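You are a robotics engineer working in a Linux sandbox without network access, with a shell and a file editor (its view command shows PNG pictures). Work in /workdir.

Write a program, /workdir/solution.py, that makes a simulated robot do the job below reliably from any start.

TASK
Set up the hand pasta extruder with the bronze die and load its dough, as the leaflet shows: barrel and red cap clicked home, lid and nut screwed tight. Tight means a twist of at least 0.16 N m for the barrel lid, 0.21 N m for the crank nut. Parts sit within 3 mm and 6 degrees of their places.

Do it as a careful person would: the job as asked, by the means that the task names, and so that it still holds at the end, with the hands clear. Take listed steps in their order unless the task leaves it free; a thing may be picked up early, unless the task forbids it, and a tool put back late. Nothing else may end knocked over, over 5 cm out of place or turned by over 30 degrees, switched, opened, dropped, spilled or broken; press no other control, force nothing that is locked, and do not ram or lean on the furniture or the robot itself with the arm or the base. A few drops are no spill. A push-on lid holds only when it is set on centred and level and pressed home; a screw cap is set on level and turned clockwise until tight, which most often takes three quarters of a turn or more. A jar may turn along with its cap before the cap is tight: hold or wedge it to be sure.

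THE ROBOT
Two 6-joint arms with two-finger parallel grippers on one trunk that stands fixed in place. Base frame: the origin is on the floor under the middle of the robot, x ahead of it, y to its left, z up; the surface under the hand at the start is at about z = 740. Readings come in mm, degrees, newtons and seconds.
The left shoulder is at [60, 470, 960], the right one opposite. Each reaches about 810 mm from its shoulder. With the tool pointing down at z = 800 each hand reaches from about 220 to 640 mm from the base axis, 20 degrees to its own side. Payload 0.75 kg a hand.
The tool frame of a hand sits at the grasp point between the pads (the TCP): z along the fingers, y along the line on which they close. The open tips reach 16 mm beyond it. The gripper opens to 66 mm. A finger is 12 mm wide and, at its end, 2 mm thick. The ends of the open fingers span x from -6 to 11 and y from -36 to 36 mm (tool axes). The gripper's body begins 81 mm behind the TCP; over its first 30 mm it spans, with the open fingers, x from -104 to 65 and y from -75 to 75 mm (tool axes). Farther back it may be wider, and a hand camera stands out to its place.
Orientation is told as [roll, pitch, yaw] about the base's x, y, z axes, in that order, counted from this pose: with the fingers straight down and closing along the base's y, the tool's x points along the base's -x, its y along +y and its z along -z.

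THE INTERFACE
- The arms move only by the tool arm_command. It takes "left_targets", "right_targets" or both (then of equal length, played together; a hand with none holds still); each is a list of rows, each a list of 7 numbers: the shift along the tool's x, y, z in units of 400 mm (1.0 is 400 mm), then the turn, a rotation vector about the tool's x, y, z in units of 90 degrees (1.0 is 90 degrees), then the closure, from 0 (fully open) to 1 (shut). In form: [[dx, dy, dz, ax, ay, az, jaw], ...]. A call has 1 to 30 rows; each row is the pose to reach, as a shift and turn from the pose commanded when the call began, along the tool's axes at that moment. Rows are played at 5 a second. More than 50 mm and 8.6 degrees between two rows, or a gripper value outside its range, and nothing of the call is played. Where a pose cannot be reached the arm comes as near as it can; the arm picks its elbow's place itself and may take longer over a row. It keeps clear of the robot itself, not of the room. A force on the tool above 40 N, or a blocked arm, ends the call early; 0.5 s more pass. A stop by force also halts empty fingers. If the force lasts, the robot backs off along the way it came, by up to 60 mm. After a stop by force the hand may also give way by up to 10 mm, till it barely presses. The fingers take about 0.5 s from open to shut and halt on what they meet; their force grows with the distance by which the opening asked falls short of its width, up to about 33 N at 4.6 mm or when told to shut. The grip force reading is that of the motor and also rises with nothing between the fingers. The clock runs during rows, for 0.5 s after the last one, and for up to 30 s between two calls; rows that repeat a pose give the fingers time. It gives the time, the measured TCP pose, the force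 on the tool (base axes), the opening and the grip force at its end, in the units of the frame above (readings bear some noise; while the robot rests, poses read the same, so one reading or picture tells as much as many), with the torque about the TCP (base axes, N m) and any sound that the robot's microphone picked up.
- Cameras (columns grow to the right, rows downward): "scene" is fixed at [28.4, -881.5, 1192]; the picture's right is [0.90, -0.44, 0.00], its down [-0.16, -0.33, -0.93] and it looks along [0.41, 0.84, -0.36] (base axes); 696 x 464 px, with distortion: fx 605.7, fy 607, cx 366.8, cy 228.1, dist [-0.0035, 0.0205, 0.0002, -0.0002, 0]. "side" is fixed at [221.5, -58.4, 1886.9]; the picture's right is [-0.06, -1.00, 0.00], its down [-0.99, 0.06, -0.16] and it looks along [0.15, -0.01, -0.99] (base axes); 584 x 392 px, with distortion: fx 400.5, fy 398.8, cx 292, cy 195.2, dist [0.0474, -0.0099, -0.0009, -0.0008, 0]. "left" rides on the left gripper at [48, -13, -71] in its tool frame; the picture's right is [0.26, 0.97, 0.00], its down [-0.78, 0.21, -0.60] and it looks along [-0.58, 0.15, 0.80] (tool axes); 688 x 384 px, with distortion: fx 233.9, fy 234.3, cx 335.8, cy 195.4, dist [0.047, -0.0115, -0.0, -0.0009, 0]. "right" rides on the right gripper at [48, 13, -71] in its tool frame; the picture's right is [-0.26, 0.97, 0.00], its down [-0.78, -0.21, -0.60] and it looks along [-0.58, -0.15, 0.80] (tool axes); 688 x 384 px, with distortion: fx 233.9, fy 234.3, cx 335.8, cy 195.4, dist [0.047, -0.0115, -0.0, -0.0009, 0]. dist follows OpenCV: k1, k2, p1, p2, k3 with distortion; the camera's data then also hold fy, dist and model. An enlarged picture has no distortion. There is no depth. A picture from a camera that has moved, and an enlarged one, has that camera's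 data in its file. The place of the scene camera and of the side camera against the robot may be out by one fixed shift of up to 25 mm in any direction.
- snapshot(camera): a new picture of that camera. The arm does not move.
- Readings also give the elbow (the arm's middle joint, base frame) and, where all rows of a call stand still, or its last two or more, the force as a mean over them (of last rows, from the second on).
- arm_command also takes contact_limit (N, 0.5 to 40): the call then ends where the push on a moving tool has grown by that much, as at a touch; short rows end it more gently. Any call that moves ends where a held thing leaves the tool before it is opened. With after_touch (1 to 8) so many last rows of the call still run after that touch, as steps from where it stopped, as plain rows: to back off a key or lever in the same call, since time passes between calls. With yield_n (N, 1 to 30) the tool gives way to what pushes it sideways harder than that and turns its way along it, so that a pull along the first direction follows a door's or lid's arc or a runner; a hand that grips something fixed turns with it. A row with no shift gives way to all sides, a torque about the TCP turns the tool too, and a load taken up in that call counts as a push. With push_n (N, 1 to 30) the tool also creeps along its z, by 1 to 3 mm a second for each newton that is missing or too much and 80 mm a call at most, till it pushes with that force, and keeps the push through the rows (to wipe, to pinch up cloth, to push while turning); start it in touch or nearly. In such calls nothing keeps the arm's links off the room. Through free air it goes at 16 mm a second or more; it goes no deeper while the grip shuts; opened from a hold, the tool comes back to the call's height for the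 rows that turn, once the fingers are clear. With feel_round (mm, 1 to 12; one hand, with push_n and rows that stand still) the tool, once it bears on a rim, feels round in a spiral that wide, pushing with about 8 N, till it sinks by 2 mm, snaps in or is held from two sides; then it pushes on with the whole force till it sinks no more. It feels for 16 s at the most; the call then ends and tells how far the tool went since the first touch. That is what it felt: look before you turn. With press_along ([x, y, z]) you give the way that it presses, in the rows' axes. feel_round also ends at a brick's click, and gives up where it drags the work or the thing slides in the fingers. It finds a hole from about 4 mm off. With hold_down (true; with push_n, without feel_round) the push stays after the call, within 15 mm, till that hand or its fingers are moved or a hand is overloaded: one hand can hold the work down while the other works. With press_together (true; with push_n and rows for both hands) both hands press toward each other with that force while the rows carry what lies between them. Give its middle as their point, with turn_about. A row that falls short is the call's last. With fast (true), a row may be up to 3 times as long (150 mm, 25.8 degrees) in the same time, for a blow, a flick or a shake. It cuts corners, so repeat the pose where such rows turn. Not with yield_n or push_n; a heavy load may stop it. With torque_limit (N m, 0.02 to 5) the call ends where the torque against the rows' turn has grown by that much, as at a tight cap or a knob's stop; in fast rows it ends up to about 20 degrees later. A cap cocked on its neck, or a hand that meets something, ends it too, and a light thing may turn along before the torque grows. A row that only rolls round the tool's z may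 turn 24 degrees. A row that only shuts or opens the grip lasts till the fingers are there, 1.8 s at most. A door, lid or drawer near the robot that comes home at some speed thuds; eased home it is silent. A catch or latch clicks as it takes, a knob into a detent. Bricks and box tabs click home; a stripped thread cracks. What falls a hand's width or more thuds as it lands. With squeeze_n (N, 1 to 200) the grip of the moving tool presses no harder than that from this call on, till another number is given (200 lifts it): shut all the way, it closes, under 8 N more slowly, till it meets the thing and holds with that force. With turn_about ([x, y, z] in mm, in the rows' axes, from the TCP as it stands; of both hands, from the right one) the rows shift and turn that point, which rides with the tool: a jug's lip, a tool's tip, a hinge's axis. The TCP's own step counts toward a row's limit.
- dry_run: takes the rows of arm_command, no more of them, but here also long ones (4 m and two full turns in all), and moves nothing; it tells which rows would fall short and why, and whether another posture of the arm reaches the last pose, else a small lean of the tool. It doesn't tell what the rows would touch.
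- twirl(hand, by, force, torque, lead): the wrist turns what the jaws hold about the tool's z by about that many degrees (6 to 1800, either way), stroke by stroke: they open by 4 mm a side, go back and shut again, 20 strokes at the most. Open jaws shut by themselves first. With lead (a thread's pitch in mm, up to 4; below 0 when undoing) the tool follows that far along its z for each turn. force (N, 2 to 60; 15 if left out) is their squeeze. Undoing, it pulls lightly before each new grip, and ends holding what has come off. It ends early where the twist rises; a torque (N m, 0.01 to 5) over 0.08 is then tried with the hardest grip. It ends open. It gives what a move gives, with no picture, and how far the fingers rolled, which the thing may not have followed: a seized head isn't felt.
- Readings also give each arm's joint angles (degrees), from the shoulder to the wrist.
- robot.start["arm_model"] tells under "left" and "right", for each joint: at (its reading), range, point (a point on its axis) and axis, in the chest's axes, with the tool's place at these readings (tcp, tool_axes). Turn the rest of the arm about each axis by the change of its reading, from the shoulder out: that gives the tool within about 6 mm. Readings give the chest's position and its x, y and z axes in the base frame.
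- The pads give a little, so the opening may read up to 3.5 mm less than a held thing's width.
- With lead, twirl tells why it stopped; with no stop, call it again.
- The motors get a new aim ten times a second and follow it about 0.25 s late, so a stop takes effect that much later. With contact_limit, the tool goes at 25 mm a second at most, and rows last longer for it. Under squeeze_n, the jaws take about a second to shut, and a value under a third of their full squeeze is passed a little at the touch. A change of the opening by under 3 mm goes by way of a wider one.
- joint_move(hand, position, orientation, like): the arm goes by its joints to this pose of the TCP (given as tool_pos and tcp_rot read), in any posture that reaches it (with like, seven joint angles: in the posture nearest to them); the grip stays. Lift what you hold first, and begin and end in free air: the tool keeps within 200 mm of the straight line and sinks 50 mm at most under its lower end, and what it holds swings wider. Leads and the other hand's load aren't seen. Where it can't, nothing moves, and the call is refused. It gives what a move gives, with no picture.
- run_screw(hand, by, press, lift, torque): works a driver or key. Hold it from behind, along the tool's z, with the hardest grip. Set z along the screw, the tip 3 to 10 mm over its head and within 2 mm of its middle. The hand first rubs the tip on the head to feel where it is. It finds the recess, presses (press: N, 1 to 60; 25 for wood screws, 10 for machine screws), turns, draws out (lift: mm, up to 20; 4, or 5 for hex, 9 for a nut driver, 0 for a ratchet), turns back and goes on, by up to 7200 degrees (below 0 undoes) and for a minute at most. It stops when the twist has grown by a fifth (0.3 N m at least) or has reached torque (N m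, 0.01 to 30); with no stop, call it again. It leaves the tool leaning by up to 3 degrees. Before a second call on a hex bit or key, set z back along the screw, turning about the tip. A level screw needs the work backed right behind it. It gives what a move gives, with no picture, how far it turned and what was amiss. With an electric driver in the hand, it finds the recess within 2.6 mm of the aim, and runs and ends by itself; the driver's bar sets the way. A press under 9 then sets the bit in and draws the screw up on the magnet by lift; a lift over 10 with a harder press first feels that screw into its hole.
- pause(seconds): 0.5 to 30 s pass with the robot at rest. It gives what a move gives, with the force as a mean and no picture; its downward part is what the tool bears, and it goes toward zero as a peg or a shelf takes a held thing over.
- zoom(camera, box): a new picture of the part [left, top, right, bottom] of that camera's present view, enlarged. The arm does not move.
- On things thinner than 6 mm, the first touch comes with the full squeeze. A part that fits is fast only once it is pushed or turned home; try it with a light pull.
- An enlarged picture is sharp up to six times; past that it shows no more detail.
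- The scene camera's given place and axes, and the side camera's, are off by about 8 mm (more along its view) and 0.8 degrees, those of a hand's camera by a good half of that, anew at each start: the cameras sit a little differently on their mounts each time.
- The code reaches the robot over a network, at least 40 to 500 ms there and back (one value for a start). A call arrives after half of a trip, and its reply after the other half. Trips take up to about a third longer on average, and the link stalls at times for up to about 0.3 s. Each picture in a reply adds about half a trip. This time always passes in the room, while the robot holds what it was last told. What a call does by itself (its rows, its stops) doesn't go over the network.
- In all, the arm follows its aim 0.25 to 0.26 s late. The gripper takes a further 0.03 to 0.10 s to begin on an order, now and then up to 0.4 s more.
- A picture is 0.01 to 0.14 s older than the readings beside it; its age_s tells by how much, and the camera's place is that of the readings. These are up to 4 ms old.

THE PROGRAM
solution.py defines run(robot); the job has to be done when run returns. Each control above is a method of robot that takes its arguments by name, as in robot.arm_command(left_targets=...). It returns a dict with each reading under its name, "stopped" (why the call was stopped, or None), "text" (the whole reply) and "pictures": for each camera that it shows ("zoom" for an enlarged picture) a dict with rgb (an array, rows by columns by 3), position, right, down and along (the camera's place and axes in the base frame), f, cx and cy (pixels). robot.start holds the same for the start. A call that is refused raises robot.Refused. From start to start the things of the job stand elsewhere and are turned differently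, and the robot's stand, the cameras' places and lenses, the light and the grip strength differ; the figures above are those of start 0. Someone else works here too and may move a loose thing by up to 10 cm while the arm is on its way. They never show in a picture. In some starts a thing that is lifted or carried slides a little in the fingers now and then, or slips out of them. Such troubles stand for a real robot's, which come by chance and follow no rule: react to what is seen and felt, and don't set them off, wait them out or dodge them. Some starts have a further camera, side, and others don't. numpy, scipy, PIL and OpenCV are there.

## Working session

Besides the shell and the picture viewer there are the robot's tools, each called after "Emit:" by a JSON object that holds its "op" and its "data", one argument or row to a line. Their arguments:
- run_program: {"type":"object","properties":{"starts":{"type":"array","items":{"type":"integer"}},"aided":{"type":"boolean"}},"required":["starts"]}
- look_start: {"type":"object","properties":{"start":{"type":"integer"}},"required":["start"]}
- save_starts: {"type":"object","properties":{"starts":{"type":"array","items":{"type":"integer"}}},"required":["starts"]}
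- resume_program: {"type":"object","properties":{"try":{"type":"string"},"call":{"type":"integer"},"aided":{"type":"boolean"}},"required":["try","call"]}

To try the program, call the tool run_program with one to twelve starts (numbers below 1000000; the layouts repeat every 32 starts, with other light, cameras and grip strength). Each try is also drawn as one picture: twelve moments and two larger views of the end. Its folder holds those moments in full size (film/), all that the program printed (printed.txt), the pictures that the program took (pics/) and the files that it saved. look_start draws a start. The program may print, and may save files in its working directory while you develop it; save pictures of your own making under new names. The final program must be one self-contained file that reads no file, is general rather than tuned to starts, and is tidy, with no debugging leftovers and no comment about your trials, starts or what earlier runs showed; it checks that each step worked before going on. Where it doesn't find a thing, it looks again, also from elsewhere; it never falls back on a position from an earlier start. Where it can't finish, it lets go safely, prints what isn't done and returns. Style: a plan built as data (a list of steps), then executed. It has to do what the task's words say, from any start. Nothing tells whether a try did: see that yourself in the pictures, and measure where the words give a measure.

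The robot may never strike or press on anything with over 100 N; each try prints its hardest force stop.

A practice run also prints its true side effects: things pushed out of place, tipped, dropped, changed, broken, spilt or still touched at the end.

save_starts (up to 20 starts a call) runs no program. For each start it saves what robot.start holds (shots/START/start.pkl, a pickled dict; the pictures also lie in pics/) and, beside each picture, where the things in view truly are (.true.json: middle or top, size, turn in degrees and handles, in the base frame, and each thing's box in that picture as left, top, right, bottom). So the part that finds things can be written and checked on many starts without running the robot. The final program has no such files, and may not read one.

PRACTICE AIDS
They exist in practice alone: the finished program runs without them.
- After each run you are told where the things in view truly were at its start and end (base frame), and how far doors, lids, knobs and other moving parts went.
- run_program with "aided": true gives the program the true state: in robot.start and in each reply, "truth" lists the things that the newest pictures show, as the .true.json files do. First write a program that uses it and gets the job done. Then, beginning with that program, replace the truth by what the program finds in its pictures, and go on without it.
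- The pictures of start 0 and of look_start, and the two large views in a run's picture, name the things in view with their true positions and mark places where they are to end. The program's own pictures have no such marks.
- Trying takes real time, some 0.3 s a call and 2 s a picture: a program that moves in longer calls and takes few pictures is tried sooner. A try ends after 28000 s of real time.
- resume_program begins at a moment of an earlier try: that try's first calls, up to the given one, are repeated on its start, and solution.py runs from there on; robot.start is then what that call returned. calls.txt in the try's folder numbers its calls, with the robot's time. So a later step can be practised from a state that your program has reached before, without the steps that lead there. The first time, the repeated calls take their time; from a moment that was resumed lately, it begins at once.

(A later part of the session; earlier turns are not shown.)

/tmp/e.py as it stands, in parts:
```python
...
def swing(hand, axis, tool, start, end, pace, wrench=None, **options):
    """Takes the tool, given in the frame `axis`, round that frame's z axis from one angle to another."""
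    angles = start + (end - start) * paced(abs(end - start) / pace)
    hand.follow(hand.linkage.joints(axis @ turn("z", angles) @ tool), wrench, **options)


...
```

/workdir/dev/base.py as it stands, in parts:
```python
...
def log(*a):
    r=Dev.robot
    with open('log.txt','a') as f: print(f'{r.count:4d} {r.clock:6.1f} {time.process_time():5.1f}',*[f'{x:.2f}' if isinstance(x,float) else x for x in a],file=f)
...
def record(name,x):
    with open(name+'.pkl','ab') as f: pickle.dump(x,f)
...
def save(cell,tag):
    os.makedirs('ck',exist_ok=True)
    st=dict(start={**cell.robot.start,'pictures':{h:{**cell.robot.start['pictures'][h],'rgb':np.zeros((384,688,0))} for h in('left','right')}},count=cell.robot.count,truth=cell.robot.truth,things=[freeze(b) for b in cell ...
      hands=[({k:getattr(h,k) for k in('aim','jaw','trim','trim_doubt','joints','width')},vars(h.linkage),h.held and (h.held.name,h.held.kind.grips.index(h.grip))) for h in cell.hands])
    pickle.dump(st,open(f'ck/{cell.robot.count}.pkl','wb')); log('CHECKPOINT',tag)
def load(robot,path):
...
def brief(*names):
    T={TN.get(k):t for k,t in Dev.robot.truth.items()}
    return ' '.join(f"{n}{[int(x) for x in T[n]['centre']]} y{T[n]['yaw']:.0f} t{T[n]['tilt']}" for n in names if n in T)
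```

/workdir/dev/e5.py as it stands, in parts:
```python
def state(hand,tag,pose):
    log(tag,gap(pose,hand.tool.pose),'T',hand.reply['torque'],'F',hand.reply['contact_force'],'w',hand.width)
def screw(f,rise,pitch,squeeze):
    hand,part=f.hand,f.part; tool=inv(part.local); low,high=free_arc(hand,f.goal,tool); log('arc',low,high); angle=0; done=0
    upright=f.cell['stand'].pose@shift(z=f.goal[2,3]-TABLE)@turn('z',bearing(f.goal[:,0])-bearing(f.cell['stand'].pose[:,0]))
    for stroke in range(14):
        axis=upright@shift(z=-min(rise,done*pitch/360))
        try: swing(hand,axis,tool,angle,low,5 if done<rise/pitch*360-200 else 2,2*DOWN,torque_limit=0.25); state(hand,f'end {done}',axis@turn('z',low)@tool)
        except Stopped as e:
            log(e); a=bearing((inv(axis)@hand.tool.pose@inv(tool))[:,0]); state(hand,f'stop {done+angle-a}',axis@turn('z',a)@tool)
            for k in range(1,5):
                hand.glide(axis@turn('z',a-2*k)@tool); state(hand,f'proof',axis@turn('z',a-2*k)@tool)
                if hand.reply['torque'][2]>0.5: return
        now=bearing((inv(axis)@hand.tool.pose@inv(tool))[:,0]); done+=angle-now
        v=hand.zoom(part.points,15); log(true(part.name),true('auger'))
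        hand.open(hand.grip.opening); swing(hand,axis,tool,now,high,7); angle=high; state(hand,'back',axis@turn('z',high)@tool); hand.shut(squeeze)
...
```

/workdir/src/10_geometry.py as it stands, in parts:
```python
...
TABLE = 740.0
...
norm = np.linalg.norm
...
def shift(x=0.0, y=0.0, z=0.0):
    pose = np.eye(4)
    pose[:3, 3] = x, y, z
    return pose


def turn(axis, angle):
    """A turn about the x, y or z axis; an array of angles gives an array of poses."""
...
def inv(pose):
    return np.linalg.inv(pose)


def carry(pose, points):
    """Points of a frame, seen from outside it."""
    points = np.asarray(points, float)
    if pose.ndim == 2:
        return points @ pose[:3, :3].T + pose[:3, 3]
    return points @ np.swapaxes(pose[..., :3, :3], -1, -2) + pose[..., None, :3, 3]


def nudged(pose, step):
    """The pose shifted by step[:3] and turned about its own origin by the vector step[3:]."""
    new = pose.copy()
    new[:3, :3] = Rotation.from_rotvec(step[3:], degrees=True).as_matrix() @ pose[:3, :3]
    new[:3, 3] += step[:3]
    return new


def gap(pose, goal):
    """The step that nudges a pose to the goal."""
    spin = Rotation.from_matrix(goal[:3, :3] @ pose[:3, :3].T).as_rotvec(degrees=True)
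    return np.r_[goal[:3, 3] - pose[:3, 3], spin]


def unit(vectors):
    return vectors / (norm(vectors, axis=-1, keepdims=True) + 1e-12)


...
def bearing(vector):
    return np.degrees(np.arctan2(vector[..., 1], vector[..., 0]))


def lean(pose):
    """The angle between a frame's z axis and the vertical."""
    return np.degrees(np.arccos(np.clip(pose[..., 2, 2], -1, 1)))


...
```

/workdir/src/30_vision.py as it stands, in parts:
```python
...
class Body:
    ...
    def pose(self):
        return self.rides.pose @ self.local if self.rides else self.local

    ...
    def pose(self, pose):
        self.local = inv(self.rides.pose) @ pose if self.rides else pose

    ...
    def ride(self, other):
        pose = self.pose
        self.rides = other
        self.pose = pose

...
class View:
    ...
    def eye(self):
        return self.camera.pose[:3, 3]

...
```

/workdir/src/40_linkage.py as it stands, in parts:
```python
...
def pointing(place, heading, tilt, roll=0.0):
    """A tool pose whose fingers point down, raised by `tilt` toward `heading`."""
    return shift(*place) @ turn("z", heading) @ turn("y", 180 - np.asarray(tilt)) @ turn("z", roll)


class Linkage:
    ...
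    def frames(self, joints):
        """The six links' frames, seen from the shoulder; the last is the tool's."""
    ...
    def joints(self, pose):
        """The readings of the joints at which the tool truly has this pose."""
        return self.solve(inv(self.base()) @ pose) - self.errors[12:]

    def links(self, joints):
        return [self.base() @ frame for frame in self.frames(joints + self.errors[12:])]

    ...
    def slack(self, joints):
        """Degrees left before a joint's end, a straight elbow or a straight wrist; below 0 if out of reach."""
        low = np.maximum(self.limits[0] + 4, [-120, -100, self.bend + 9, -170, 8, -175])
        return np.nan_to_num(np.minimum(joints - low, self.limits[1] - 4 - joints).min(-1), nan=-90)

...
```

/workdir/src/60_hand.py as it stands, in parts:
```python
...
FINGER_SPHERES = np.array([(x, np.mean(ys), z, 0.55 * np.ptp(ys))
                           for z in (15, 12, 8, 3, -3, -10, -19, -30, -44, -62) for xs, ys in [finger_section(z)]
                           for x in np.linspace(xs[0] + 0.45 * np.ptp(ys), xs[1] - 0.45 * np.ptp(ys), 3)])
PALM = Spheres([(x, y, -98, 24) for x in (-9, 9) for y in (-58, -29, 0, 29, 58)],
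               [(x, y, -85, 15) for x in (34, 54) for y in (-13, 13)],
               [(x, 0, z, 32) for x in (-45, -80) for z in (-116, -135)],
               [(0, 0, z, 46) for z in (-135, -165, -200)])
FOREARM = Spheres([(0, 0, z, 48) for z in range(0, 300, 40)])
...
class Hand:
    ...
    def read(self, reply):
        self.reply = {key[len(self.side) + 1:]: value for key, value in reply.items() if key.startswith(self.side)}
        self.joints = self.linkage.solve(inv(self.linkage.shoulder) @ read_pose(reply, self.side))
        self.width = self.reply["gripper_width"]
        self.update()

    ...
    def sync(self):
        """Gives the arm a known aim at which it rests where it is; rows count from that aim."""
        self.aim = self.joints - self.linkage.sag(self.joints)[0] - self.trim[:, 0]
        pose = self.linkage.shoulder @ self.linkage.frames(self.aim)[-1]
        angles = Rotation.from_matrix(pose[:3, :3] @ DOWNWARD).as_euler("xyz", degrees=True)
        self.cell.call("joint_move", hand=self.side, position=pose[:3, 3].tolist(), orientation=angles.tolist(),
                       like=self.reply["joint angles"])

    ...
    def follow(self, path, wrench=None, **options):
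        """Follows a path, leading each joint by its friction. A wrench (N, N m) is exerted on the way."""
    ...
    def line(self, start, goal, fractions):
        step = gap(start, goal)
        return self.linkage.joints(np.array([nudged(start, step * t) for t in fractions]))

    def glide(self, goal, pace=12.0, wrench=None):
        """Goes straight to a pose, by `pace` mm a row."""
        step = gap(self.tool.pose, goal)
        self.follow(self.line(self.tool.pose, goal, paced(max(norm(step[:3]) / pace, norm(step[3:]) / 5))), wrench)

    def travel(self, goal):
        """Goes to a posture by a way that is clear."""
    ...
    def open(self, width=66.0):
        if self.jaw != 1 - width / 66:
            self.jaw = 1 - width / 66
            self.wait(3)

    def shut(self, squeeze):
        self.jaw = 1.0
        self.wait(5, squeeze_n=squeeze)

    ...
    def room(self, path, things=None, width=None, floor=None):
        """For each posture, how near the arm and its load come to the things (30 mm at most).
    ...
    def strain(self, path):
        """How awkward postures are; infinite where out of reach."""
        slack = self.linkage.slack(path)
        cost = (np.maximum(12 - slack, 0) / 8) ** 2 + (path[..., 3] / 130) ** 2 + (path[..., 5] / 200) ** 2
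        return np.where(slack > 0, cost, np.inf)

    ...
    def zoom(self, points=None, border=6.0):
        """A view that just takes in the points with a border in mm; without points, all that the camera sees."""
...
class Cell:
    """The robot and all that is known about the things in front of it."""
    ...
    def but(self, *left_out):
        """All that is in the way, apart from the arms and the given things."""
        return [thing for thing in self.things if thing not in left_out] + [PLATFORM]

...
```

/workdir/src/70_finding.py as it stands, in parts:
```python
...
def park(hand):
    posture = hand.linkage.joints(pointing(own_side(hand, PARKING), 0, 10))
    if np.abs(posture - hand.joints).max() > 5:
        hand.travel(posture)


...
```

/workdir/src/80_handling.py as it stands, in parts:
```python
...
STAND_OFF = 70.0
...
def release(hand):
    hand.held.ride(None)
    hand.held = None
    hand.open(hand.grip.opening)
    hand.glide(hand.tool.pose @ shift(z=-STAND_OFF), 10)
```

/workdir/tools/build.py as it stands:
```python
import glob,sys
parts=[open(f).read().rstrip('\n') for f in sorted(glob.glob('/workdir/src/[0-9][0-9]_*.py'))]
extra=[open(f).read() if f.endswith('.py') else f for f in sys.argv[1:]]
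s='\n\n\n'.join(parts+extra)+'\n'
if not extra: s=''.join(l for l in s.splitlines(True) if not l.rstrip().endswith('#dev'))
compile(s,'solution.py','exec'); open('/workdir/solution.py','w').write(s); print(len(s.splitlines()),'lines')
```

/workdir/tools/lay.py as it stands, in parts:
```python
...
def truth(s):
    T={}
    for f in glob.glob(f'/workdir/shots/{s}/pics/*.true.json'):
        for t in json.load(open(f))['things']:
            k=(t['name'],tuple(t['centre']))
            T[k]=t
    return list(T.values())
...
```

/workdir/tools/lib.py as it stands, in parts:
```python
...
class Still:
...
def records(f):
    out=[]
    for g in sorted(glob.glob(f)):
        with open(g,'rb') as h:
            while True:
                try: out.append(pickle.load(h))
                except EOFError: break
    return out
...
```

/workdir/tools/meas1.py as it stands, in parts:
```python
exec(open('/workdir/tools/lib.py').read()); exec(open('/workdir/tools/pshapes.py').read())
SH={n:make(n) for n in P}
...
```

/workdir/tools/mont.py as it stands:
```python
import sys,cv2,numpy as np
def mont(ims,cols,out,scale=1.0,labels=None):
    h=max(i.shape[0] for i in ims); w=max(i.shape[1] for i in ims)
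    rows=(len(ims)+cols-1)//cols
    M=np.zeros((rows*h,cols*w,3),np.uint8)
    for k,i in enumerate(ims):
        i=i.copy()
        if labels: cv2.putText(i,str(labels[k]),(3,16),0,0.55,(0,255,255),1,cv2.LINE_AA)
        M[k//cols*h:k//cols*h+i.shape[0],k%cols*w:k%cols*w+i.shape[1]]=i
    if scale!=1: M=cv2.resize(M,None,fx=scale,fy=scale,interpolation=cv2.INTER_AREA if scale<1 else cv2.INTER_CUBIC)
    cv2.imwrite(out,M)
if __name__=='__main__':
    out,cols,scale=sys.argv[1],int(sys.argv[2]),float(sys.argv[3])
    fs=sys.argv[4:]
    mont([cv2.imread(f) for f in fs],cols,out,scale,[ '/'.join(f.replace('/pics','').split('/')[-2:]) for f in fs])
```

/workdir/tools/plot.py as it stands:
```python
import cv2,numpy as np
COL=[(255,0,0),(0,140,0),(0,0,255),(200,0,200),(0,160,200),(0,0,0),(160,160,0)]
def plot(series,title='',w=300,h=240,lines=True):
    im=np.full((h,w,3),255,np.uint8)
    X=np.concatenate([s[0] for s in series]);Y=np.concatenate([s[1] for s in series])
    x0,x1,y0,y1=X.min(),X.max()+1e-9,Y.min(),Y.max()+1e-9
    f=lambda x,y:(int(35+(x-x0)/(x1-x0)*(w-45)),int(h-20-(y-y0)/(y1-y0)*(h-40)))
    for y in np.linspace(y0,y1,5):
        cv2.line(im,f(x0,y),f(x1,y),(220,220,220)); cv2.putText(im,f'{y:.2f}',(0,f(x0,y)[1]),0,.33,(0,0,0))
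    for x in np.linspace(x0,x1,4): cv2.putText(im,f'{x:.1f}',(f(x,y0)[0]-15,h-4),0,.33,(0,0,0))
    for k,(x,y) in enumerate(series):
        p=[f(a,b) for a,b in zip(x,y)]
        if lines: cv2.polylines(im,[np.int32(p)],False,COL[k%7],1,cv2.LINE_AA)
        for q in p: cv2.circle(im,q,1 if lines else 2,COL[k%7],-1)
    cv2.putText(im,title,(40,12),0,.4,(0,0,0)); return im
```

Emit:
{"op": "resume_program", "data": {
  "try": "022_start0",
  "call": 340,
  "aided": true
}}

```text
start 0: the program ran to its end; ended at 804 s after 3 calls; force stops 0; side effects: hp nut is still touched; picture: runs/023_start0/film.png
truly, at the start (base frame, mm): small floured pan middle [315.0, 118.0, 750.0], turned -175.0 degrees; swing wire arm middle [401.0, 437.0, 751.0], turned 90.0 degrees; bronze rigatoni die middle [390.0, -184.0, 751.0], turned -165.0 degrees; hopper funnel middle [523.0, 204.0, 758.0], turned -82.0 degrees; feed auger middle [610.0, -134.0, 834.0], turned 101.0 degrees; extruder crank middle [293.0, -325.0, 751.0], turned -83.0 degrees; firm dough ball middle [590.0, 276.0, 754.0], turned -146.0 degrees; firm dough ball middle [431.0, 226.0, 754.0], turned -3.0 degrees; loop pusher middle [449.0, 318.0, 786.0], turned 86.0 degrees; post cap middle [273.0, -41.0, 748.0], turned -165.0 degrees; extruder barrel middle [562.0, -469.0, 815.0], turned 85.0 degrees; barrel lid middle [629.0, 41.0, 755.0], turned 176.0 degrees; crank nut middle [389.0, -353.0, 749.0], turned -50.0 degrees; steel spaghetti die middle [306.0, -115.0, 751.0], turned -90.0 degrees; extruder stand middle [481.0, 6.0, 785.0], turned -90.0 degrees; dough board middle [521.0, 315.0, 744.0], turned -90.0 degrees
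truly, at the end (base frame, mm): small floured pan middle [315.0, 118.0, 750.0], turned -175.0 degrees; swing wire arm middle [410.0, 118.0, 801.0], turned 165.0 degrees; hopper funnel middle [469.0, -63.0, 932.0], turned -169.0 degrees; feed auger middle [472.0, 0.0, 925.0], turned 96.0 degrees; extruder crank middle [467.0, 44.0, 1016.0], turned 96.0 degrees; firm dough ball middle [590.0, 276.0, 754.0], turned -146.0 degrees; firm dough ball middle [431.0, 226.0, 754.0], turned -3.0 degrees; loop pusher middle [449.0, 318.0, 786.0], turned 86.0 degrees; post cap middle [471.0, 88.0, 821.0], turned -142.0 degrees; extruder barrel middle [471.0, -27.0, 892.0], turned -91.0 degrees; barrel lid middle [471.0, 0.0, 970.0], turned -163.0 degrees; crank nut middle [472.0, 0.0, 1023.0], turned -156.0 degrees; extruder stand middle [481.0, 6.0, 785.0], turned -90.0 degrees; steel spaghetti die middle [306.0, -115.0, 751.0], turned -90.0 degrees; leaflet middle [776.0, -16.0, 873.0], turned -91.0 degrees; drying block middle [531.0, -275.0, 750.0], turned -90.0 degrees
```

```bash
cd /workdir && tools/lg 023 | cut -c1-260
```

```text
 340 0 0.9 arc -30 25 52.91
 340 0 0.9 [3 1.7 0 -0.6 0.6 0 ]
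 341 799.2 0.9 arc -40 30
 343 803.4 0.9 40 [1.5 -0.3 0.3 -0.1 0 -0.2] -0.01 26.70 nut[472, 0, 1023] y-156 t0 auger[472, 0, 925] y96 t0 crank[467, 44, 1016] y96 t4 lid[471, 0, 970] y-163 t0
 343 803.4 0.9 END
```

```bash
cd /workdir && python3 - <<'E'
import pickle,glob
for f in sorted(glob.glob('runs/02[123]_start0/ck/*')):
    T=pickle.load(open(f,'rb'))['truth']; print(f,[(k[:6],T[k]['centre'],T[k]['yaw']) for k in('barrel lid','feed auger','extruder crank')])
print(T['barrel lid'])
E
sed -n '205,210p;278,297p' runs/021_start0/calls.txt | tr '\n' ';'; echo; sed -n '205,210p;278,297p' runs/022_start0/calls.txt | tr '\n' ';'
```

```text
runs/021_start0/ck/297.pkl [('barrel', [471.0, 1.0, 970.0], 178.0), ('feed a', [470.0, 0.0, 925.0], 133.0), ('extrud', [293.0, -325.0, 751.0], -83.0)]
runs/021_start0/ck/309.pkl [('barrel', [471.0, 1.0, 970.0], 178.0), ('feed a', [470.0, 0.0, 925.0], 133.0), ('extrud', [439.0, 31.0, 1076.0], 136.0)]
runs/021_start0/ck/322.pkl [('barrel', [471.0, 1.0, 970.0], 179.0), ('feed a', [470.0, 1.0, 925.0], 136.0), ('extrud', [437.0, 32.0, 1016.0], 136.0)]
runs/022_start0/ck/334.pkl [('barrel', [472.0, 0.0, 970.0], -163.0), ('feed a', [471.0, 0.0, 925.0], 136.0), ('extrud', [438.0, 32.0, 1016.0], 136.0)]
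runs/022_start0/ck/340.pkl [('barrel', [472.0, 0.0, 970.0], -163.0), ('feed a', [471.0, 1.0, 925.0], 136.0), ('extrud', [440.0, 32.0, 1016.0], 136.0)]
{'name': 'barrel lid', 'centre': [472.0, 0.0, 970.0], 'size': [59.0, 59.0, 30.0], 'yaw': -163.0, 'tilt': 0, 'foot_top_z': [955.0, 986.0]}
205 453.0 s zoom;206 457.6 s arm_command;207 457.7 s zoom;208 461.4 s arm_command;209 463.2 s arm_command;210 466.2 s arm_command;278 646.4 s arm_command;279 651.6 s arm_command;280 653.6 s arm_command;281 662.9 s arm_command;282 663.7 s joint_move;283 665.5 s arm_command;284 667.3 s arm_command;285 669.1 s arm_command;286 670.9 s arm_command;287 671.0 s zoom;288 672.5 s arm_command;289 675.9 s arm_command;290 677.7 s arm_command;291 685.5 s arm_command;292 688.9 s arm_command;293 689.7 s joint_move;294 691.5 s arm_command;295 692.8 s arm_command;296 695.8 s arm_command;297 695.9 s zoom;
205 453.0 s zoom;206 457.6 s arm_command;207 457.7 s zoom;208 461.4 s arm_command;209 463.2 s arm_command;210 466.2 s arm_command;278 647.0 s arm_command;279 652.2 s arm_command;280 654.2 s arm_command;281 663.7 s arm_command;282 664.5 s joint_move;283 666.3 s arm_command;284 668.1 s arm_command;285 670.0 s arm_command;286 671.8 s arm_command;287 671.9 s zoom;288 673.4 s arm_command;289 676.8 s arm_command;290 678.8 s arm_command;291 686.1 s arm_command;292 693.1 s arm_command;293 694.4 s joint_move;294 696.2 s arm_command;295 697.6 s arm_command;296 700.6 s arm_command;297 700.7 s zoom;
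```

```bash
cd /workdir && python3 - <<'E'
s=open('dev/e5.py').read()
s=s[:s.index('def screw')]+'''
def widest_arc(hand,part,axis):
    grip=part.kind.grips[0]; headings=np.arange(-150,151,5.)
    tools=pointing(grip.place,headings,np.arange(30,76,5.)[:,None])@shift(-2,0,9-16)
    path=hand.linkage.joints(axis@tools); flat=path.reshape(-1,6)
    ok=(hand.linkage.slack(flat)>8)
    ok[ok]=(hand.room(flat[ok],hand.cell.but(part),grip.opening)>1)&(hand.room(flat[ok],hand.other.bodies,grip.opening)>12)
    ok=ok.reshape(path.shape[:2]); log('\\n'+'\\n'.join(''.join('#' if x else '.' for x in r) for r in ok))
    k=np.argmax(np.minimum(ok.sum(1),25)); h=headings[ok[k]]
    return tools[k,30],h.min(),h.max()
def experiment(robot):
    cell=load(robot,'/workdir/runs/022_start0/ck/340.pkl')
    other,hand=cell.hands; part=cell['nut']; crank=cell['crank']; stand=cell['stand']
    release(hand); hand.zoom(); log(brief('nut','crank'))
    a=bearing(crank.pose[:,0]); level=stand.pose@shift(z=246.1)
    cage=pointing((87,0,42),190,60)@shift(-2,0,18-16)
    other.travel(other.linkage.joints(level@turn('z',a)@cage@shift(z=-STAND_OFF))); other.open(50); other.glide(level@turn('z',a)@cage,8); other.open(25); other.zoom(); log(brief('nut','crank','auger'))
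    swing(other,level,cage,a,90,3); other.zoom(); log(gap(level@turn('z',90)@cage,other.tool.pose),brief('nut','crank','auger')); crank.pose=level@turn('z',90)
    upright=stand.pose@shift(z=part.pose[2,3]-TABLE)
    tool,low,high=widest_arc(hand,part,upright); log(180-lean(tool),low,high)
    hand.travel(hand.linkage.joints(upright@turn('z',high)@tool@shift(z=-STAND_OFF))); hand.open(44); hand.glide(upright@turn('z',high)@tool,8); done=0
    cell.scr=upright,tool,low,high; save(cell,'caged')
    for stroke in range(24):
        axis=upright@shift(z=-min(6.8,done*2/360)); hand.shut(200)
        try: swing(hand,axis,tool,high,low,3,torque_limit=0.2)
        except Stopped as e:
            a=bearing((inv(axis)@hand.tool.pose@inv(tool))[:,0]); state(hand,f'stop {done+high-a:.0f}',axis@turn('z',a)@tool); cell.scr=axis,tool,a; save(cell,'stopped')
            for k in range(1,9):
                hand.glide(axis@turn('z',a-2*k)@tool); state(hand,f'proof',axis@turn('z',a-2*k)@tool); hand.zoom(); log('    ',gap(level@turn('z',90)@cage,other.tool.pose),brief('nut','crank','auger'))
            return
        done+=high-low; hand.zoom(); log(done,gap(axis@turn('z',low)@tool,hand.tool.pose)[:3],hand.reply['torque'][2],hand.width,brief('nut','auger','crank'),robot.truth['crank nut']['foot_top_z'])
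        hand.open(44); swing(hand,axis,tool,low,high,7)
'''
open('dev/e5.py','w').write(s)
E
python3 tools/build.py dev/base.py dev/e5.py
```

```text
1614 lines
```

Emit:
{"op": "resume_program", "data": {
  "try": "022_start0",
  "call": 340,
  "aided": true
}}

```text
start 0: the program ran to its end; ended at 816 s after 12 calls; force stops 0; side effects: hp crank is still touched; picture: runs/024_start0/film.png
truly, at the start (base frame, mm): small floured pan middle [315.0, 118.0, 750.0], turned -175.0 degrees; swing wire arm middle [401.0, 437.0, 751.0], turned 90.0 degrees; bronze rigatoni die middle [390.0, -184.0, 751.0], turned -165.0 degrees; hopper funnel middle [523.0, 204.0, 758.0], turned -82.0 degrees; feed auger middle [610.0, -134.0, 834.0], turned 101.0 degrees; extruder crank middle [293.0, -325.0, 751.0], turned -83.0 degrees; firm dough ball middle [590.0, 276.0, 754.0], turned -146.0 degrees; firm dough ball middle [431.0, 226.0, 754.0], turned -3.0 degrees; loop pusher middle [449.0, 318.0, 786.0], turned 86.0 degrees; post cap middle [273.0, -41.0, 748.0], turned -165.0 degrees; extruder barrel middle [562.0, -469.0, 815.0], turned 85.0 degrees; barrel lid middle [629.0, 41.0, 755.0], turned 176.0 degrees; crank nut middle [389.0, -353.0, 749.0], turned -50.0 degrees; steel spaghetti die middle [306.0, -115.0, 751.0], turned -90.0 degrees; extruder stand middle [481.0, 6.0, 785.0], turned -90.0 degrees; dough board middle [521.0, 315.0, 744.0], turned -90.0 degrees
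truly, at the end (base frame, mm): small floured pan middle [315.0, 118.0, 750.0], turned -175.0 degrees; swing wire arm middle [410.0, 118.0, 801.0], turned 165.0 degrees; hopper funnel middle [470.0, -63.0, 932.0], turned -169.0 degrees; feed auger middle [471.0, 0.0, 925.0], turned 126.0 degrees; extruder crank middle [445.0, 37.0, 1016.0], turned 126.0 degrees; firm dough ball middle [590.0, 276.0, 754.0], turned -146.0 degrees; firm dough ball middle [431.0, 226.0, 754.0], turned -3.0 degrees; loop pusher middle [449.0, 318.0, 786.0], turned 86.0 degrees; post cap middle [471.0, 88.0, 821.0], turned -142.0 degrees; extruder barrel middle [471.0, -27.0, 892.0], turned -91.0 degrees; barrel lid middle [472.0, 0.0, 970.0], turned -163.0 degrees; crank nut middle [471.0, 2.0, 1023.0], turned -126.0 degrees; extruder stand middle [481.0, 6.0, 785.0], turned -90.0 degrees; steel spaghetti die middle [306.0, -115.0, 751.0], turned -90.0 degrees; dough board middle [521.0, 315.0, 744.0], turned -90.0 degrees; leaflet middle [776.0, -16.0, 873.0], turned -91.0 degrees
<run_path>.Trouble: the right arm fell short
```

```bash
cd /workdir && tools/lg 024 | cut -c1-260
```

```text
 343 799.1 0.9 nut[471, 1, 1023] y-116 t0 crank[438, 32, 1016] y137 t4
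 348 810.4 0.9 nut[471, 1, 1023] y-116 t0 crank[438, 32, 1016] y137 t4 auger[471, 1, 925] y137 t0
 350 812.3 0.9 [-47.8 -14.1 -0.5 0.2 -0.1 33.9] nut[471, 2, 1023] y-125 t1 crank[444, 37, 1016] y128 t5 auger[471, 0, 925] y128 t1
 350 812.3 1 
.................................###############.............
...............................###################...........
................................###################..........
...................................#################.........
...................................#################.........
...................................##################........
...................................####...###########........
..................................####.....###########.......
..................................####....############.......
.................................######..#############.......
 350 812.3 1 35.00 5.00 95.00
 352 816.3 1 TEXT joint_move 
 352 816.3 1 Traceback (most recent call last):
 File "solution.py", line 1571, in run
 try: experiment(robot)
 ~~~~~~~~~~^^^^^^^
 File "solution.py", line 1602, in experiment
 hand.travel(hand.linkage.joints(upright@turn('z',high)@tool@shift(z=-STAND_OFF))); hand.open(44); hand.glide(upright@turn('z',high)@tool,8); done=0
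 ~~~~~~~~~~~^^^^^^^^^^^^^^^^^^^^^^^^^^^^^^^^^^^^^^^^^^^^^^^^^^^^^^^^^^^^^^^^^^^^^^
 File "solution.py", line 1018, in travel
 raise Trouble(f"the {self.side} arm fell short")
<run_path>.Trouble: the right arm fell short

 352 816.3 1 END
```

```bash
cd /workdir && cp dev/e5.py dev/e6.py && cat > dev/e5.py <<'E'
def experiment(robot):
    cell=load(robot,'/workdir/runs/022_start0/ck/340.pkl')
    other,hand=cell.hands; hand.held.ride(None); hand.held=None
    for h in cell.hands: h.sync()
    log(hand.room([hand.joints],other.bodies),other.room([other.joints],hand.bodies))
    rng=np.random.default_rng(0); out=[]
    for h in cell.hands:
      for k in range(60):
        d=np.r_[unit(rng.normal(size=3))*60,rng.normal(size=3)*20]
        path=h.line(h.tool.pose,nudged(h.tool.pose,d),np.arange(1,21)/20)
        if h.linkage.slack(path).min()<2: continue
        aims=path+(h.aim-h.joints)
        steps = inv(h.linkage.frames(h.aim)[-1]) @ h.linkage.frames(aims)[-1]
        rows = np.c_[steps[:, :3, 3] / 400, Rotation.from_matrix(steps[:, :3, :3]).as_rotvec(degrees=True) / 90, np.full(len(steps), 1-h.width/66)]
        r=robot._r.dry_run(**{h.side+'_targets':rows.tolist()})
        room=h.room(path,h.other.bodies); record('dry',(h.side,path,h.width,h.other.joints,h.other.width,r['text']))
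        log(h.side,room[::2].round().astype(int).tolist(),r['text'][:300].replace('\n',' | '))
E
python3 tools/build.py dev/base.py dev/e5.py
```

```text
1597 lines
```

Emit:
{"op": "resume_program", "data": {
  "try": "024_start0",
  "call": 348
}}

```text
start 0: the program ran to its end; ended at 819 s after 76 calls; force stops 0; side effects: none; picture: runs/025_start0/film.png
truly, at the start (base frame, mm): small floured pan middle [315.0, 118.0, 750.0], turned -175.0 degrees; swing wire arm middle [401.0, 437.0, 751.0], turned 90.0 degrees; bronze rigatoni die middle [390.0, -184.0, 751.0], turned -165.0 degrees; hopper funnel middle [523.0, 204.0, 758.0], turned -82.0 degrees; feed auger middle [610.0, -134.0, 834.0], turned 101.0 degrees; extruder crank middle [293.0, -325.0, 751.0], turned -83.0 degrees; firm dough ball middle [590.0, 276.0, 754.0], turned -146.0 degrees; firm dough ball middle [431.0, 226.0, 754.0], turned -3.0 degrees; loop pusher middle [449.0, 318.0, 786.0], turned 86.0 degrees; post cap middle [273.0, -41.0, 748.0], turned -165.0 degrees; extruder barrel middle [562.0, -469.0, 815.0], turned 85.0 degrees; barrel lid middle [629.0, 41.0, 755.0], turned 176.0 degrees; crank nut middle [389.0, -353.0, 749.0], turned -50.0 degrees; steel spaghetti die middle [306.0, -115.0, 751.0], turned -90.0 degrees; extruder stand middle [481.0, 6.0, 785.0], turned -90.0 degrees; dough board middle [521.0, 315.0, 744.0], turned -90.0 degrees
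truly, at the end (base frame, mm): small floured pan middle [315.0, 118.0, 750.0], turned -175.0 degrees; swing wire arm middle [410.0, 118.0, 801.0], turned 165.0 degrees; hopper funnel middle [470.0, -63.0, 932.0], turned -169.0 degrees; feed auger middle [471.0, 1.0, 925.0], turned 137.0 degrees; extruder crank middle [438.0, 32.0, 1016.0], turned 137.0 degrees; firm dough ball middle [590.0, 276.0, 754.0], turned -146.0 degrees; firm dough ball middle [431.0, 226.0, 754.0], turned -3.0 degrees; loop pusher middle [449.0, 318.0, 786.0], turned 86.0 degrees; post cap middle [471.0, 88.0, 821.0], turned -142.0 degrees; extruder barrel middle [471.0, -27.0, 892.0], turned -91.0 degrees; barrel lid middle [472.0, 0.0, 970.0], turned -163.0 degrees; crank nut middle [471.0, 1.0, 1023.0], turned -116.0 degrees; extruder stand middle [481.0, 6.0, 785.0], turned -90.0 degrees; steel spaghetti die middle [306.0, -115.0, 751.0], turned -90.0 degrees; dough board middle [521.0, 315.0, 744.0], turned -90.0 degrees; leaflet middle [776.0, -16.0, 873.0], turned -91.0 degrees
```

```bash
cd /workdir && tools/lg 025 | cut -c1-300 | grep -v "30, 30, 30, 30, 30, 30, 30, 30" | head -24
```

```text
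 341 811.3 0.7 TEXT joint_move 
 342 812.1 0.7 [30.] [30.]
 342 812.1 0.7 left [30, 30, 30, 30, 30, 30, 30, 26, 21, 19] every row is in reach
 342 812.1 0.8 left [30, 30, 30, 30, 20, 9, 1, -2, -3, -13] every row is in reach
 342 812.1 0.8 left [30, 30, 30, 30, 30, 30, 30, 29, 26, 21] every row is in reach
 342 812.1 0.8 left [30, 30, 30, 26, 19, 15, 10, 9, 9, 11] every row is in reach
 342 812.1 0.8 left [30, 30, 30, 30, 30, 30, 30, 29, 24, 17] every row is in reach
 342 812.1 0.8 left [30, 30, 30, 30, 29, 21, 14, 6, -1, -9] every row is in reach
 342 812.1 0.8 left [30, 30, 30, 30, 30, 27, 22, 16, 11, 4] every row is in reach
 342 812.1 0.9 left [30, 30, 30, 30, 30, 30, 28, 23, 19, 15] every row is in reach
 342 812.1 0.9 left [30, 30, 30, 30, 30, 30, 30, 29, 23, 20] every row is in reach
 342 812.1 0.9 left [30, 30, 30, 30, 30, 30, 30, 27, 22, 17] every row is in reach
 342 812.1 0.9 left [30, 30, 30, 30, 30, 30, 29, 24, 19, 14] every row is in reach
 342 812.1 0.9 left [30, 30, 30, 30, 30, 28, 28, 30, 30, 21] every row is in reach
 342 812.1 0.9 right [30, 30, 30, 30, 30, 30, 30, 29, 23, 18] every row is in reach
 342 812.1 0.9 right [30, 30, 30, 30, 30, 30, 27, 22, 17, 13] every row is in reach
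 342 812.1 0.9 right [30, 30, 30, 30, 25, 17, 9, 2, -4, -9] every row is in reach
 342 812.1 0.9 right [30, 30, 30, 30, 19, 14, 9, 4, 3, -7] every row is in reach
 342 812.1 0.9 right [30, 30, 30, 30, 26, 17, 9, 1, -6, -13] every row is in reach
 342 812.1 1 right [30, 30, 30, 30, 30, 30, 27, 24, 22, 21] every row is in reach
 342 812.1 1 right [30, 30, 30, 30, 29, 23, 17, 11, 7, 4] every row is in reach
 342 812.1 1 right [30, 30, 30, 30, 29, 22, 15, 9, 3, -2] every row is in reach
 342 812.1 1 right [30, 30, 30, 30, 30, 30, 30, 22, 15, 5] every row is in reach
 342 812.1 1 END
```

```bash
cd /workdir && cat > dev/e5.py <<'E'
def groups(h):
    L=h.linkage.links(h.joints); f=FINGER_SPHERES+[0,h.width/2,0,0]
    G={'rail':PALM.rows[:10],'cam':PALM.rows[10:14],'motor':PALM.rows[14:18],'wrist':PALM.rows[18:],'fing':np.r_[f,f*[1,-1,1,1]]}
    G={k:(carry(L[5],v[:,:3]),v[:,3]) for k,v in G.items()}; G['fore']=(carry(L[2],FOREARM.centres),FOREARM.radii); return G
def nearest(cell):
    A,B=[groups(h) for h in cell.hands]
    return sorted([(int((cdist(a[0],b[0])-a[1][:,None]-b[1]).min()),i,j) for i,a in A.items() for j,b in B.items()])[:3]
def experiment(robot):
    cell=Cell(robot); L,R=cell.hands; rng=np.random.default_rng(int(robot.start['left_tool_pos'][0]*10)); shown=0
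    for k in range(14):
        park(R)
        L.travel(L.linkage.joints(pointing((430,60,1060),rng.uniform(-95,-30),rng.uniform(20,80))))
        for j in range(3):
            tgt=L.tool.pose[:3,3]+rng.normal(size=3)*[50,10,30]; h,t=rng.uniform(0,100),rng.uniform(15,75)
            end=pointing(tgt,h,t); start=shift(0,-230)@end
            try:
                R.travel(R.linkage.joints(start))
                path=R.line(start,end,np.arange(1,29)/28); ok=(R.room(path,L.bodies)>4)&(R.linkage.slack(path)>2); path=path[:np.cumprod(ok).sum()]
                R.follow(path); miss=norm(gap(R.tool.pose,R.linkage.tool(path[-1]))[:3])
                log('miss',round(miss),nearest(cell)); record('near',(L.joints,R.joints,miss,path))
                if miss>8 and not shown: shown=1; log(robot.last['text'])
                R.sync(); R.glide(start,25)
            except Exception as e: log(repr(e))
E
python3 tools/build.py dev/base.py dev/e5.py
```

```text
1603 lines
```

Emit:
{"op": "run_program", "data": {
  "starts": [0],
  "aided": true
}}

```text
start 0: the program ran to its end; ended at 679 s after 202 calls; force stops 0; side effects: none; picture: runs/026_start0/film.png
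truly, at the start (base frame, mm): small floured pan middle [315.0, 118.0, 750.0], turned -175.0 degrees; swing wire arm middle [401.0, 437.0, 751.0], turned 90.0 degrees; bronze rigatoni die middle [390.0, -184.0, 751.0], turned -165.0 degrees; hopper funnel middle [523.0, 204.0, 758.0], turned -82.0 degrees; feed auger middle [610.0, -134.0, 834.0], turned 101.0 degrees; extruder crank middle [293.0, -325.0, 751.0], turned -83.0 degrees; firm dough ball middle [590.0, 276.0, 754.0], turned -146.0 degrees; firm dough ball middle [431.0, 226.0, 754.0], turned -3.0 degrees; loop pusher middle [449.0, 318.0, 786.0], turned 86.0 degrees; post cap middle [273.0, -41.0, 748.0], turned -165.0 degrees; extruder barrel middle [562.0, -469.0, 815.0], turned 85.0 degrees; barrel lid middle [629.0, 41.0, 755.0], turned 176.0 degrees; crank nut middle [389.0, -353.0, 749.0], turned -50.0 degrees; steel spaghetti die middle [306.0, -115.0, 751.0], turned -90.0 degrees; extruder stand middle [481.0, 6.0, 785.0], turned -90.0 degrees; dough board middle [521.0, 315.0, 744.0], turned -90.0 degrees
truly, at the end (base frame, mm): small floured pan middle [315.0, 118.0, 750.0], turned -175.0 degrees; swing wire arm middle [401.0, 437.0, 751.0], turned 90.0 degrees; bronze rigatoni die middle [390.0, -184.0, 751.0], turned -165.0 degrees; hopper funnel middle [523.0, 204.0, 758.0], turned -82.0 degrees; feed auger middle [610.0, -134.0, 834.0], turned 101.0 degrees; extruder crank middle [293.0, -325.0, 751.0], turned -83.0 degrees; firm dough ball middle [590.0, 276.0, 754.0], turned -146.0 degrees; firm dough ball middle [431.0, 226.0, 754.0], turned -3.0 degrees; loop pusher middle [449.0, 318.0, 786.0], turned 86.0 degrees; post cap middle [273.0, -41.0, 748.0], turned -165.0 degrees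; extruder barrel middle [562.0, -469.0, 815.0], turned 85.0 degrees; barrel lid middle [629.0, 41.0, 755.0], turned 176.0 degrees; crank nut middle [389.0, -353.0, 749.0], turned -50.0 degrees; steel spaghetti die middle [306.0, -115.0, 751.0], turned -90.0 degrees; extruder stand middle [481.0, 6.0, 785.0], turned -90.0 degrees; drying block middle [531.0, -275.0, 750.0], turned -90.0 degrees
```

```bash
cd /workdir && tools/lg 026 | cut -c1-200 | grep -v "^left_\|^right_\|^chest" | sed "s/'//g" | cut -d' ' -f4- | head -60
```

```text
0.9 TEXT joint_move 
1 miss 2 [(40, fing, fing), (87, motor, motor), (110, motor, fing)]
1 miss 5 [(67, fing, fing), (108, fing, rail), (108, motor, rail)]
1.1 miss 1 [(7, fing, fing), (73, rail, fing), (85, fing, cam)]
1.1 miss 1 [(47, fing, fing), (70, motor, motor), (78, fing, rail)]
1.2 miss 20 [(24, fing, fing), (33, rail, fing), (45, rail, motor)]
1.2 clock: 84.5
1.2 miss 15 [(23, fing, fing), (29, rail, fing), (43, rail, rail)]
1.3 miss 8 [(23, fing, fing), (23, motor, motor), (60, fing, motor)]
1.3 miss 2 [(41, fing, fing), (75, rail, fing), (81, motor, motor)]
1.3 miss 1 [(3, fing, fing), (68, rail, fing), (80, cam, fing)]
1.3 Refused(it found no way there; nothing moved)
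1.4 miss 2 [(62, fing, fing), (121, rail, fing), (135, fing, rail)]
1.5 miss 22 [(30, motor, rail), (42, motor, fing), (48, fing, fing)]
1.5 miss 5 [(147, fing, fing), (151, motor, motor), (155, motor, rail)]
1.6 miss 0 [(41, fing, fing), (84, rail, motor), (86, fing, motor)]
1.7 miss 7 [(8, fing, fing), (28, motor, motor), (31, rail, fing)]
1.7 miss 1 [(55, motor, rail), (65, motor, fing), (73, motor, motor)]
1.8 miss 2 [(17, fing, fing), (26, rail, fing), (39, motor, fing)]
1.8 miss 1 [(14, fing, fing), (18, rail, fing), (34, rail, motor)]
1.9 miss 6 [(13, rail, fing), (19, motor, motor), (27, fing, fing)]
1.9 miss 3 [(12, fing, fing), (29, rail, motor), (34, rail, fing)]
2 miss 0 [(9, fing, fing), (10, rail, motor), (24, fing, motor)]
2 miss 8 [(18, motor, motor), (49, rail, rail), (51, fing, fing)]
2.1 miss 16 [(30, fing, fing), (52, fing, motor), (52, motor, motor)]
2.1 miss 1 [(20, fing, fing), (69, fing, rail), (90, fing, cam)]
2.1 miss 2 [(4, fing, fing), (39, rail, fing), (66, cam, fing)]
2.2 miss 12 [(22, fing, fing), (29, motor, motor), (48, fing, rail)]
2.3 miss 2 [(12, fing, fing), (25, fing, rail), (37, fing, motor)]
2.3 miss 2 [(17, fing, fing), (20, fing, rail), (39, rail, rail)]
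2.4 miss 2 [(5, fing, fing), (62, motor, motor), (63, rail, fing)]
2.4 miss 1 [(4, fing, fing), (22, fing, rail), (34, rail, rail)]
2.5 miss 4 [(100, fing, fing), (101, motor, rail), (106, fing, rail)]
2.5 ValueError(zero-size array to reduction operation minimum which has no identity)
2.6 miss 1 [(3, fing, rail), (9, fing, cam), (17, fing, fing)]
2.6 miss 1 [(11, fing, fing), (31, fing, rail), (52, fing, cam)]
2.7 miss 18 [(16, fing, fing), (53, rail, fing), (79, cam, fing)]
2.7 miss 1 [(5, fing, fing), (79, fing, rail), (86, rail, fing)]
2.8 miss 2 [(3, fing, fing), (41, fing, rail), (54, fing, cam)]
2.8 miss 3 [(108, motor, motor), (137, fing, fing), (146, motor, fing)]
2.9 miss 7 [(53, motor, motor), (100, motor, rail), (104, motor, fing)]
2.9 miss 2 [(18, fing, fing), (24, rail, motor), (33, motor, motor)]
3 miss 9 [(17, rail, rail), (28, fing, rail), (29, fing, fing)]
3 miss 2 [(16, fing, rail), (20, rail, rail), (22, fing, fing)]
3 miss 1 [(18, rail, motor), (19, fing, motor), (22, rail, rail)]
3 END
```

```bash
cd /workdir && grep -A28 "clock: 84" runs/026_start0/log.txt | tail -12 | cut -c1-200; cat > /tmp/n.py <<'E'
exec(open('/workdir/tools/lib.py').read())
s=open('/workdir/dev/e5.py').read(); exec(s[:s.index('def experiment')])
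cell=Cell(Still(0)); L,R=cell.hands
D=records('/workdir/runs/026_start0/near.pkl')
M=records('/workdir/runs/024_start0/moves.pkl')
for m in M: print(m[0],m[-2],m[7]-m[2][-1])
D.append((M[-2][7],M[0][7],50,None)); D.append((M[-2][7],M[-1][7],50,None))
for a,b,miss,path in sorted(D,key=lambda d:-d[2])[:30]:
    L.joints,R.joints=a,b; A,B=L.linkage.tool(a),R.linkage.tool(b)
    z=np.arange(0,-201,-10.); P=np.c_[0*z,0*z,z]; d=cdist(carry(A,P),carry(B,P))
    print(round(miss),[int(d[k:,k:].min()) for k in (0,2,4,6,8,10,12)],nearest(cell)[:2], path is not None and (b-path[-1]).round(1))
E
python3 /tmp/n.py | sed "s/'//g"
```

```text
right joints allow a turn about the tool's z of: [160.0, -180.0]
chest position: [-0.1, 0.0, 960.0]
chest axes: [[1.0, 0.0, 0.0], [0.0, 1.0, 0.0], [0.0, 0.0, 1.0]]
  28   97.4   1.2 miss 15 [(23, 'fing', 'fing'), (29, 'rail', 'fing'), (43, 'rail', 'rail')]
  35  120.6   1.3 miss 8 [(23, 'fing', 'fing'), (23, 'motor', 'motor'), (60, 'fing', 'motor')]
  40  135.4   1.3 miss 2 [(41, 'fing', 'fing'), (75, 'rail', 'fing'), (81, 'motor', 'motor')]
  44  149.4   1.3 miss 1 [(3, 'fing', 'fing'), (68, 'rail', 'fing'), (80, 'cam', 'fing')]
  45  149.4   1.3 Refused('it found no way there; nothing moved')
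  49  168.4   1.4 miss 2 [(62, 'fing', 'fing'), (121, 'rail', 'fing'), (135, 'fing', 'rail')]
  53  182.0   1.5 miss 22 [(30, 'motor', 'rail'), (42, 'motor', 'fing'), (48, 'fing', 'fing')]
  57  191.6   1.5 miss 5 [(147, 'fing', 'fing'), (151, 'motor', 'motor'), (155, 'motor', 'rail')]
  64  216.0   1.6 miss 0 [(41, 'fing', 'fing'), (84, 'rail', 'motor'), (86, 'fing', 'motor')]
right release [-0.05  0.42 -1.09 -0.01  0.88  0.04]
left experiment [ 0.05  0.18 -0.26  0.02 -0.11 -0.03]
left experiment [-0.1   0.05 -0.13 -0.29  0.05  0.33]
left experiment [-19.02 -12.86  18.24  74.53 -43.04 -97.81]
right experiment [ 0.12  2.92 -7.19 -0.05  3.4   1.81]
50 [139, 161, 183, 205, 227, 249, 271] [(75, fing, fing), (106, rail, fing)] False
50 [156, 183, 209, 237, 264, 291, 319] [(107, fing, fing), (147, rail, fing)] False
22 [122, 134, 147, 160, 173, 186, 199] [(30, motor, rail), (42, motor, fing)] [-1.9 -0.1  0.2 -0.7  0.  -0.2]
20 [87, 98, 113, 131, 151, 172, 194] [(24, fing, fing), (33, rail, fing)] [-1.7 -0.2  0.4 -0.4  0.7  0.3]
18 [74, 98, 124, 151, 178, 206, 234] [(16, fing, fing), (53, rail, fing)] [-1.5 -0.3 -0.2 -0.5  0.9 -0. ]
16 [77, 88, 106, 128, 153, 179, 206] [(30, fing, fing), (52, fing, motor)] [-1.1  0.1  0.7 -0.8  0.9 -0.5]
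15 [82, 98, 116, 135, 155, 175, 196] [(22, fing, fing), (29, rail, fing)] [-1.3 -0.3  0.7 -0.7  0.1 -0.2]
12 [78, 97, 118, 139, 160, 182, 204] [(22, fing, fing), (29, motor, motor)] [-1.  -0.1  0.4 -0.2 -0.1  0.6]
9 [122, 131, 142, 153, 165, 177, 190] [(17, rail, rail), (28, fing, rail)] [-0.8 -0.1  0.2  0.6  0.3 -0.9]
8 [45, 60, 84, 110, 138, 166, 195] [(23, fing, fing), (23, motor, motor)] [-0.7  0.1 -0.5 -0.1 -0.1 -0.1]
8 [126, 137, 149, 160, 172, 184, 195] [(18, motor, motor), (49, rail, rail)] [-0.8  0.1 -0.1 -0.2  0.3  0.4]
7 [42, 57, 75, 100, 128, 157, 187] [(8, fing, fing), (28, motor, motor)] [ 0.1 -0.2 -0.9 -0.2  0.3  0.6]
7 [156, 171, 186, 202, 217, 233, 248] [(53, motor, motor), (100, motor, rail)] [ 0.   0.2  0.8  0.1 -0.6  0. ]
6 [101, 111, 122, 134, 146, 158, 171] [(13, rail, fing), (19, motor, motor)] [-0.4 -0.2  0.3 -0.4  0.2 -0.3]
5 [139, 155, 175, 197, 220, 245, 270] [(67, fing, fing), (108, fing, rail)] [ 0.2 -0.4 -0.1 -0.2  0.1  0.3]
5 [204, 222, 240, 259, 277, 296, 315] [(147, fing, fing), (151, motor, motor)] [ 0.2 -0.3 -0.3 -0.2  0.5 -0.2]
4 [161, 177, 194, 211, 229, 247, 265] [(100, fing, fing), (101, motor, rail)] [ 0.  -0.2  1.2 -0.1 -0.9 -0. ]
3 [181, 201, 222, 242, 262, 282, 303] [(108, motor, motor), (137, fing, fing)] [ 0.   0.4 -0.2 -0.   0.   0.1]
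3 [48, 67, 89, 112, 136, 160, 185] [(12, fing, fing), (29, rail, motor)] [-0.1 -0.2  0.4  0.2  0.1 -0.4]
2 [64, 86, 111, 138, 165, 193, 221] [(4, fing, fing), (39, rail, fing)] [-0.1 -0.1  0.  -0.2  0.3  0. ]
2 [43, 69, 99, 129, 160, 192, 223] [(5, fing, fing), (62, motor, motor)] [ 0.3  0.1 -0.3 -0.3 -0.   0.7]
2 [70, 82, 103, 131, 161, 193, 226] [(3, fing, fing), (41, fing, rail)] [ 0.2  0.  -0.  -0.5  0.1  0.8]
2 [84, 96, 112, 129, 147, 167, 187] [(18, fing, fing), (24, rail, motor)] [ 0.1 -0.2  0.  -0.1  0.3 -0.1]
2 [99, 112, 126, 139, 154, 168, 182] [(16, fing, rail), (20, rail, rail)] [-0.1 -0.   0.1  0.4  0.2 -0. ]
2 [102, 112, 125, 140, 156, 173, 191] [(17, fing, fing), (20, fing, rail)] [-0.2 -0.1  0.2  0.1 -0.1 -0.2]
2 [101, 114, 128, 143, 159, 174, 190] [(17, fing, fing), (26, rail, fing)] [ 0.2  0.  -0.2 -0.2 -0.3  0.2]
2 [98, 113, 128, 144, 160, 177, 195] [(12, fing, fing), (25, fing, rail)] [-0.1  0.  -0.1  0.3  0.2 -0.5]
2 [125, 153, 181, 209, 237, 265, 293] [(62, fing, fing), (121, rail, fing)] [-0.1 -0.2  0.2 -1.3  0.3  0.8]
2 [106, 120, 139, 161, 186, 211, 237] [(41, fing, fing), (75, rail, fing)] [ 0.1 -0.1  0.4 -0.3 -0.   0.3]
2 [92, 116, 142, 170, 198, 227, 256] [(40, fing, fing), (87, motor, motor)] [-0.1 -0.4  1.  -0.  -0.5  0. ]
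```

```bash
cd /workdir
python3 - <<'E'
s=open('dev/e6.py').read()
s=s.replace('''    cage=pointing((87,0,42),190,60)@shift(-2,0,18-16)
''','''    cages=(pointing((87,0,42),np.array([180,190,200.]),np.arange(20,71,5.)[:,None])@shift(-2,0,18-16)).reshape(-1,4,4)
    P=other.linkage.joints(level@turn('z',np.linspace(a,90,8))[:,None,None]@cages[:,None]@np.array([np.eye(4),shift(z=-STAND_OFF)]))
    c=other.strain(P).max((0,2))+np.abs(np.diff(P,axis=0)).max((0,2,3))/10-(180-lean(cages))/30; cage=cages[np.nanargmin(c)]; log(c.reshape(-1,3))
''').replace("ok=(hand.linkage.slack(flat)>8)","ok=(hand.linkage.slack(flat)>10)").replace("hand.travel(hand.linkage.joints(upright@turn('z',high)@tool@shift(z=-STAND_OFF))); hand.open(44); hand.glide(upright@turn('z',high)@tool,8);","mid=(low+high)/2; hand.travel(hand.linkage.joints(upright@turn('z',mid)@tool@shift(z=-STAND_OFF))); hand.open(44); hand.glide(upright@turn('z',mid)@tool,8); swing(hand,upright,tool,mid,high,7);")
open('dev/e5.py','w').write(s)
E
python3 tools/build.py dev/base.py dev/e5.py
```

```text
1616 lines
```

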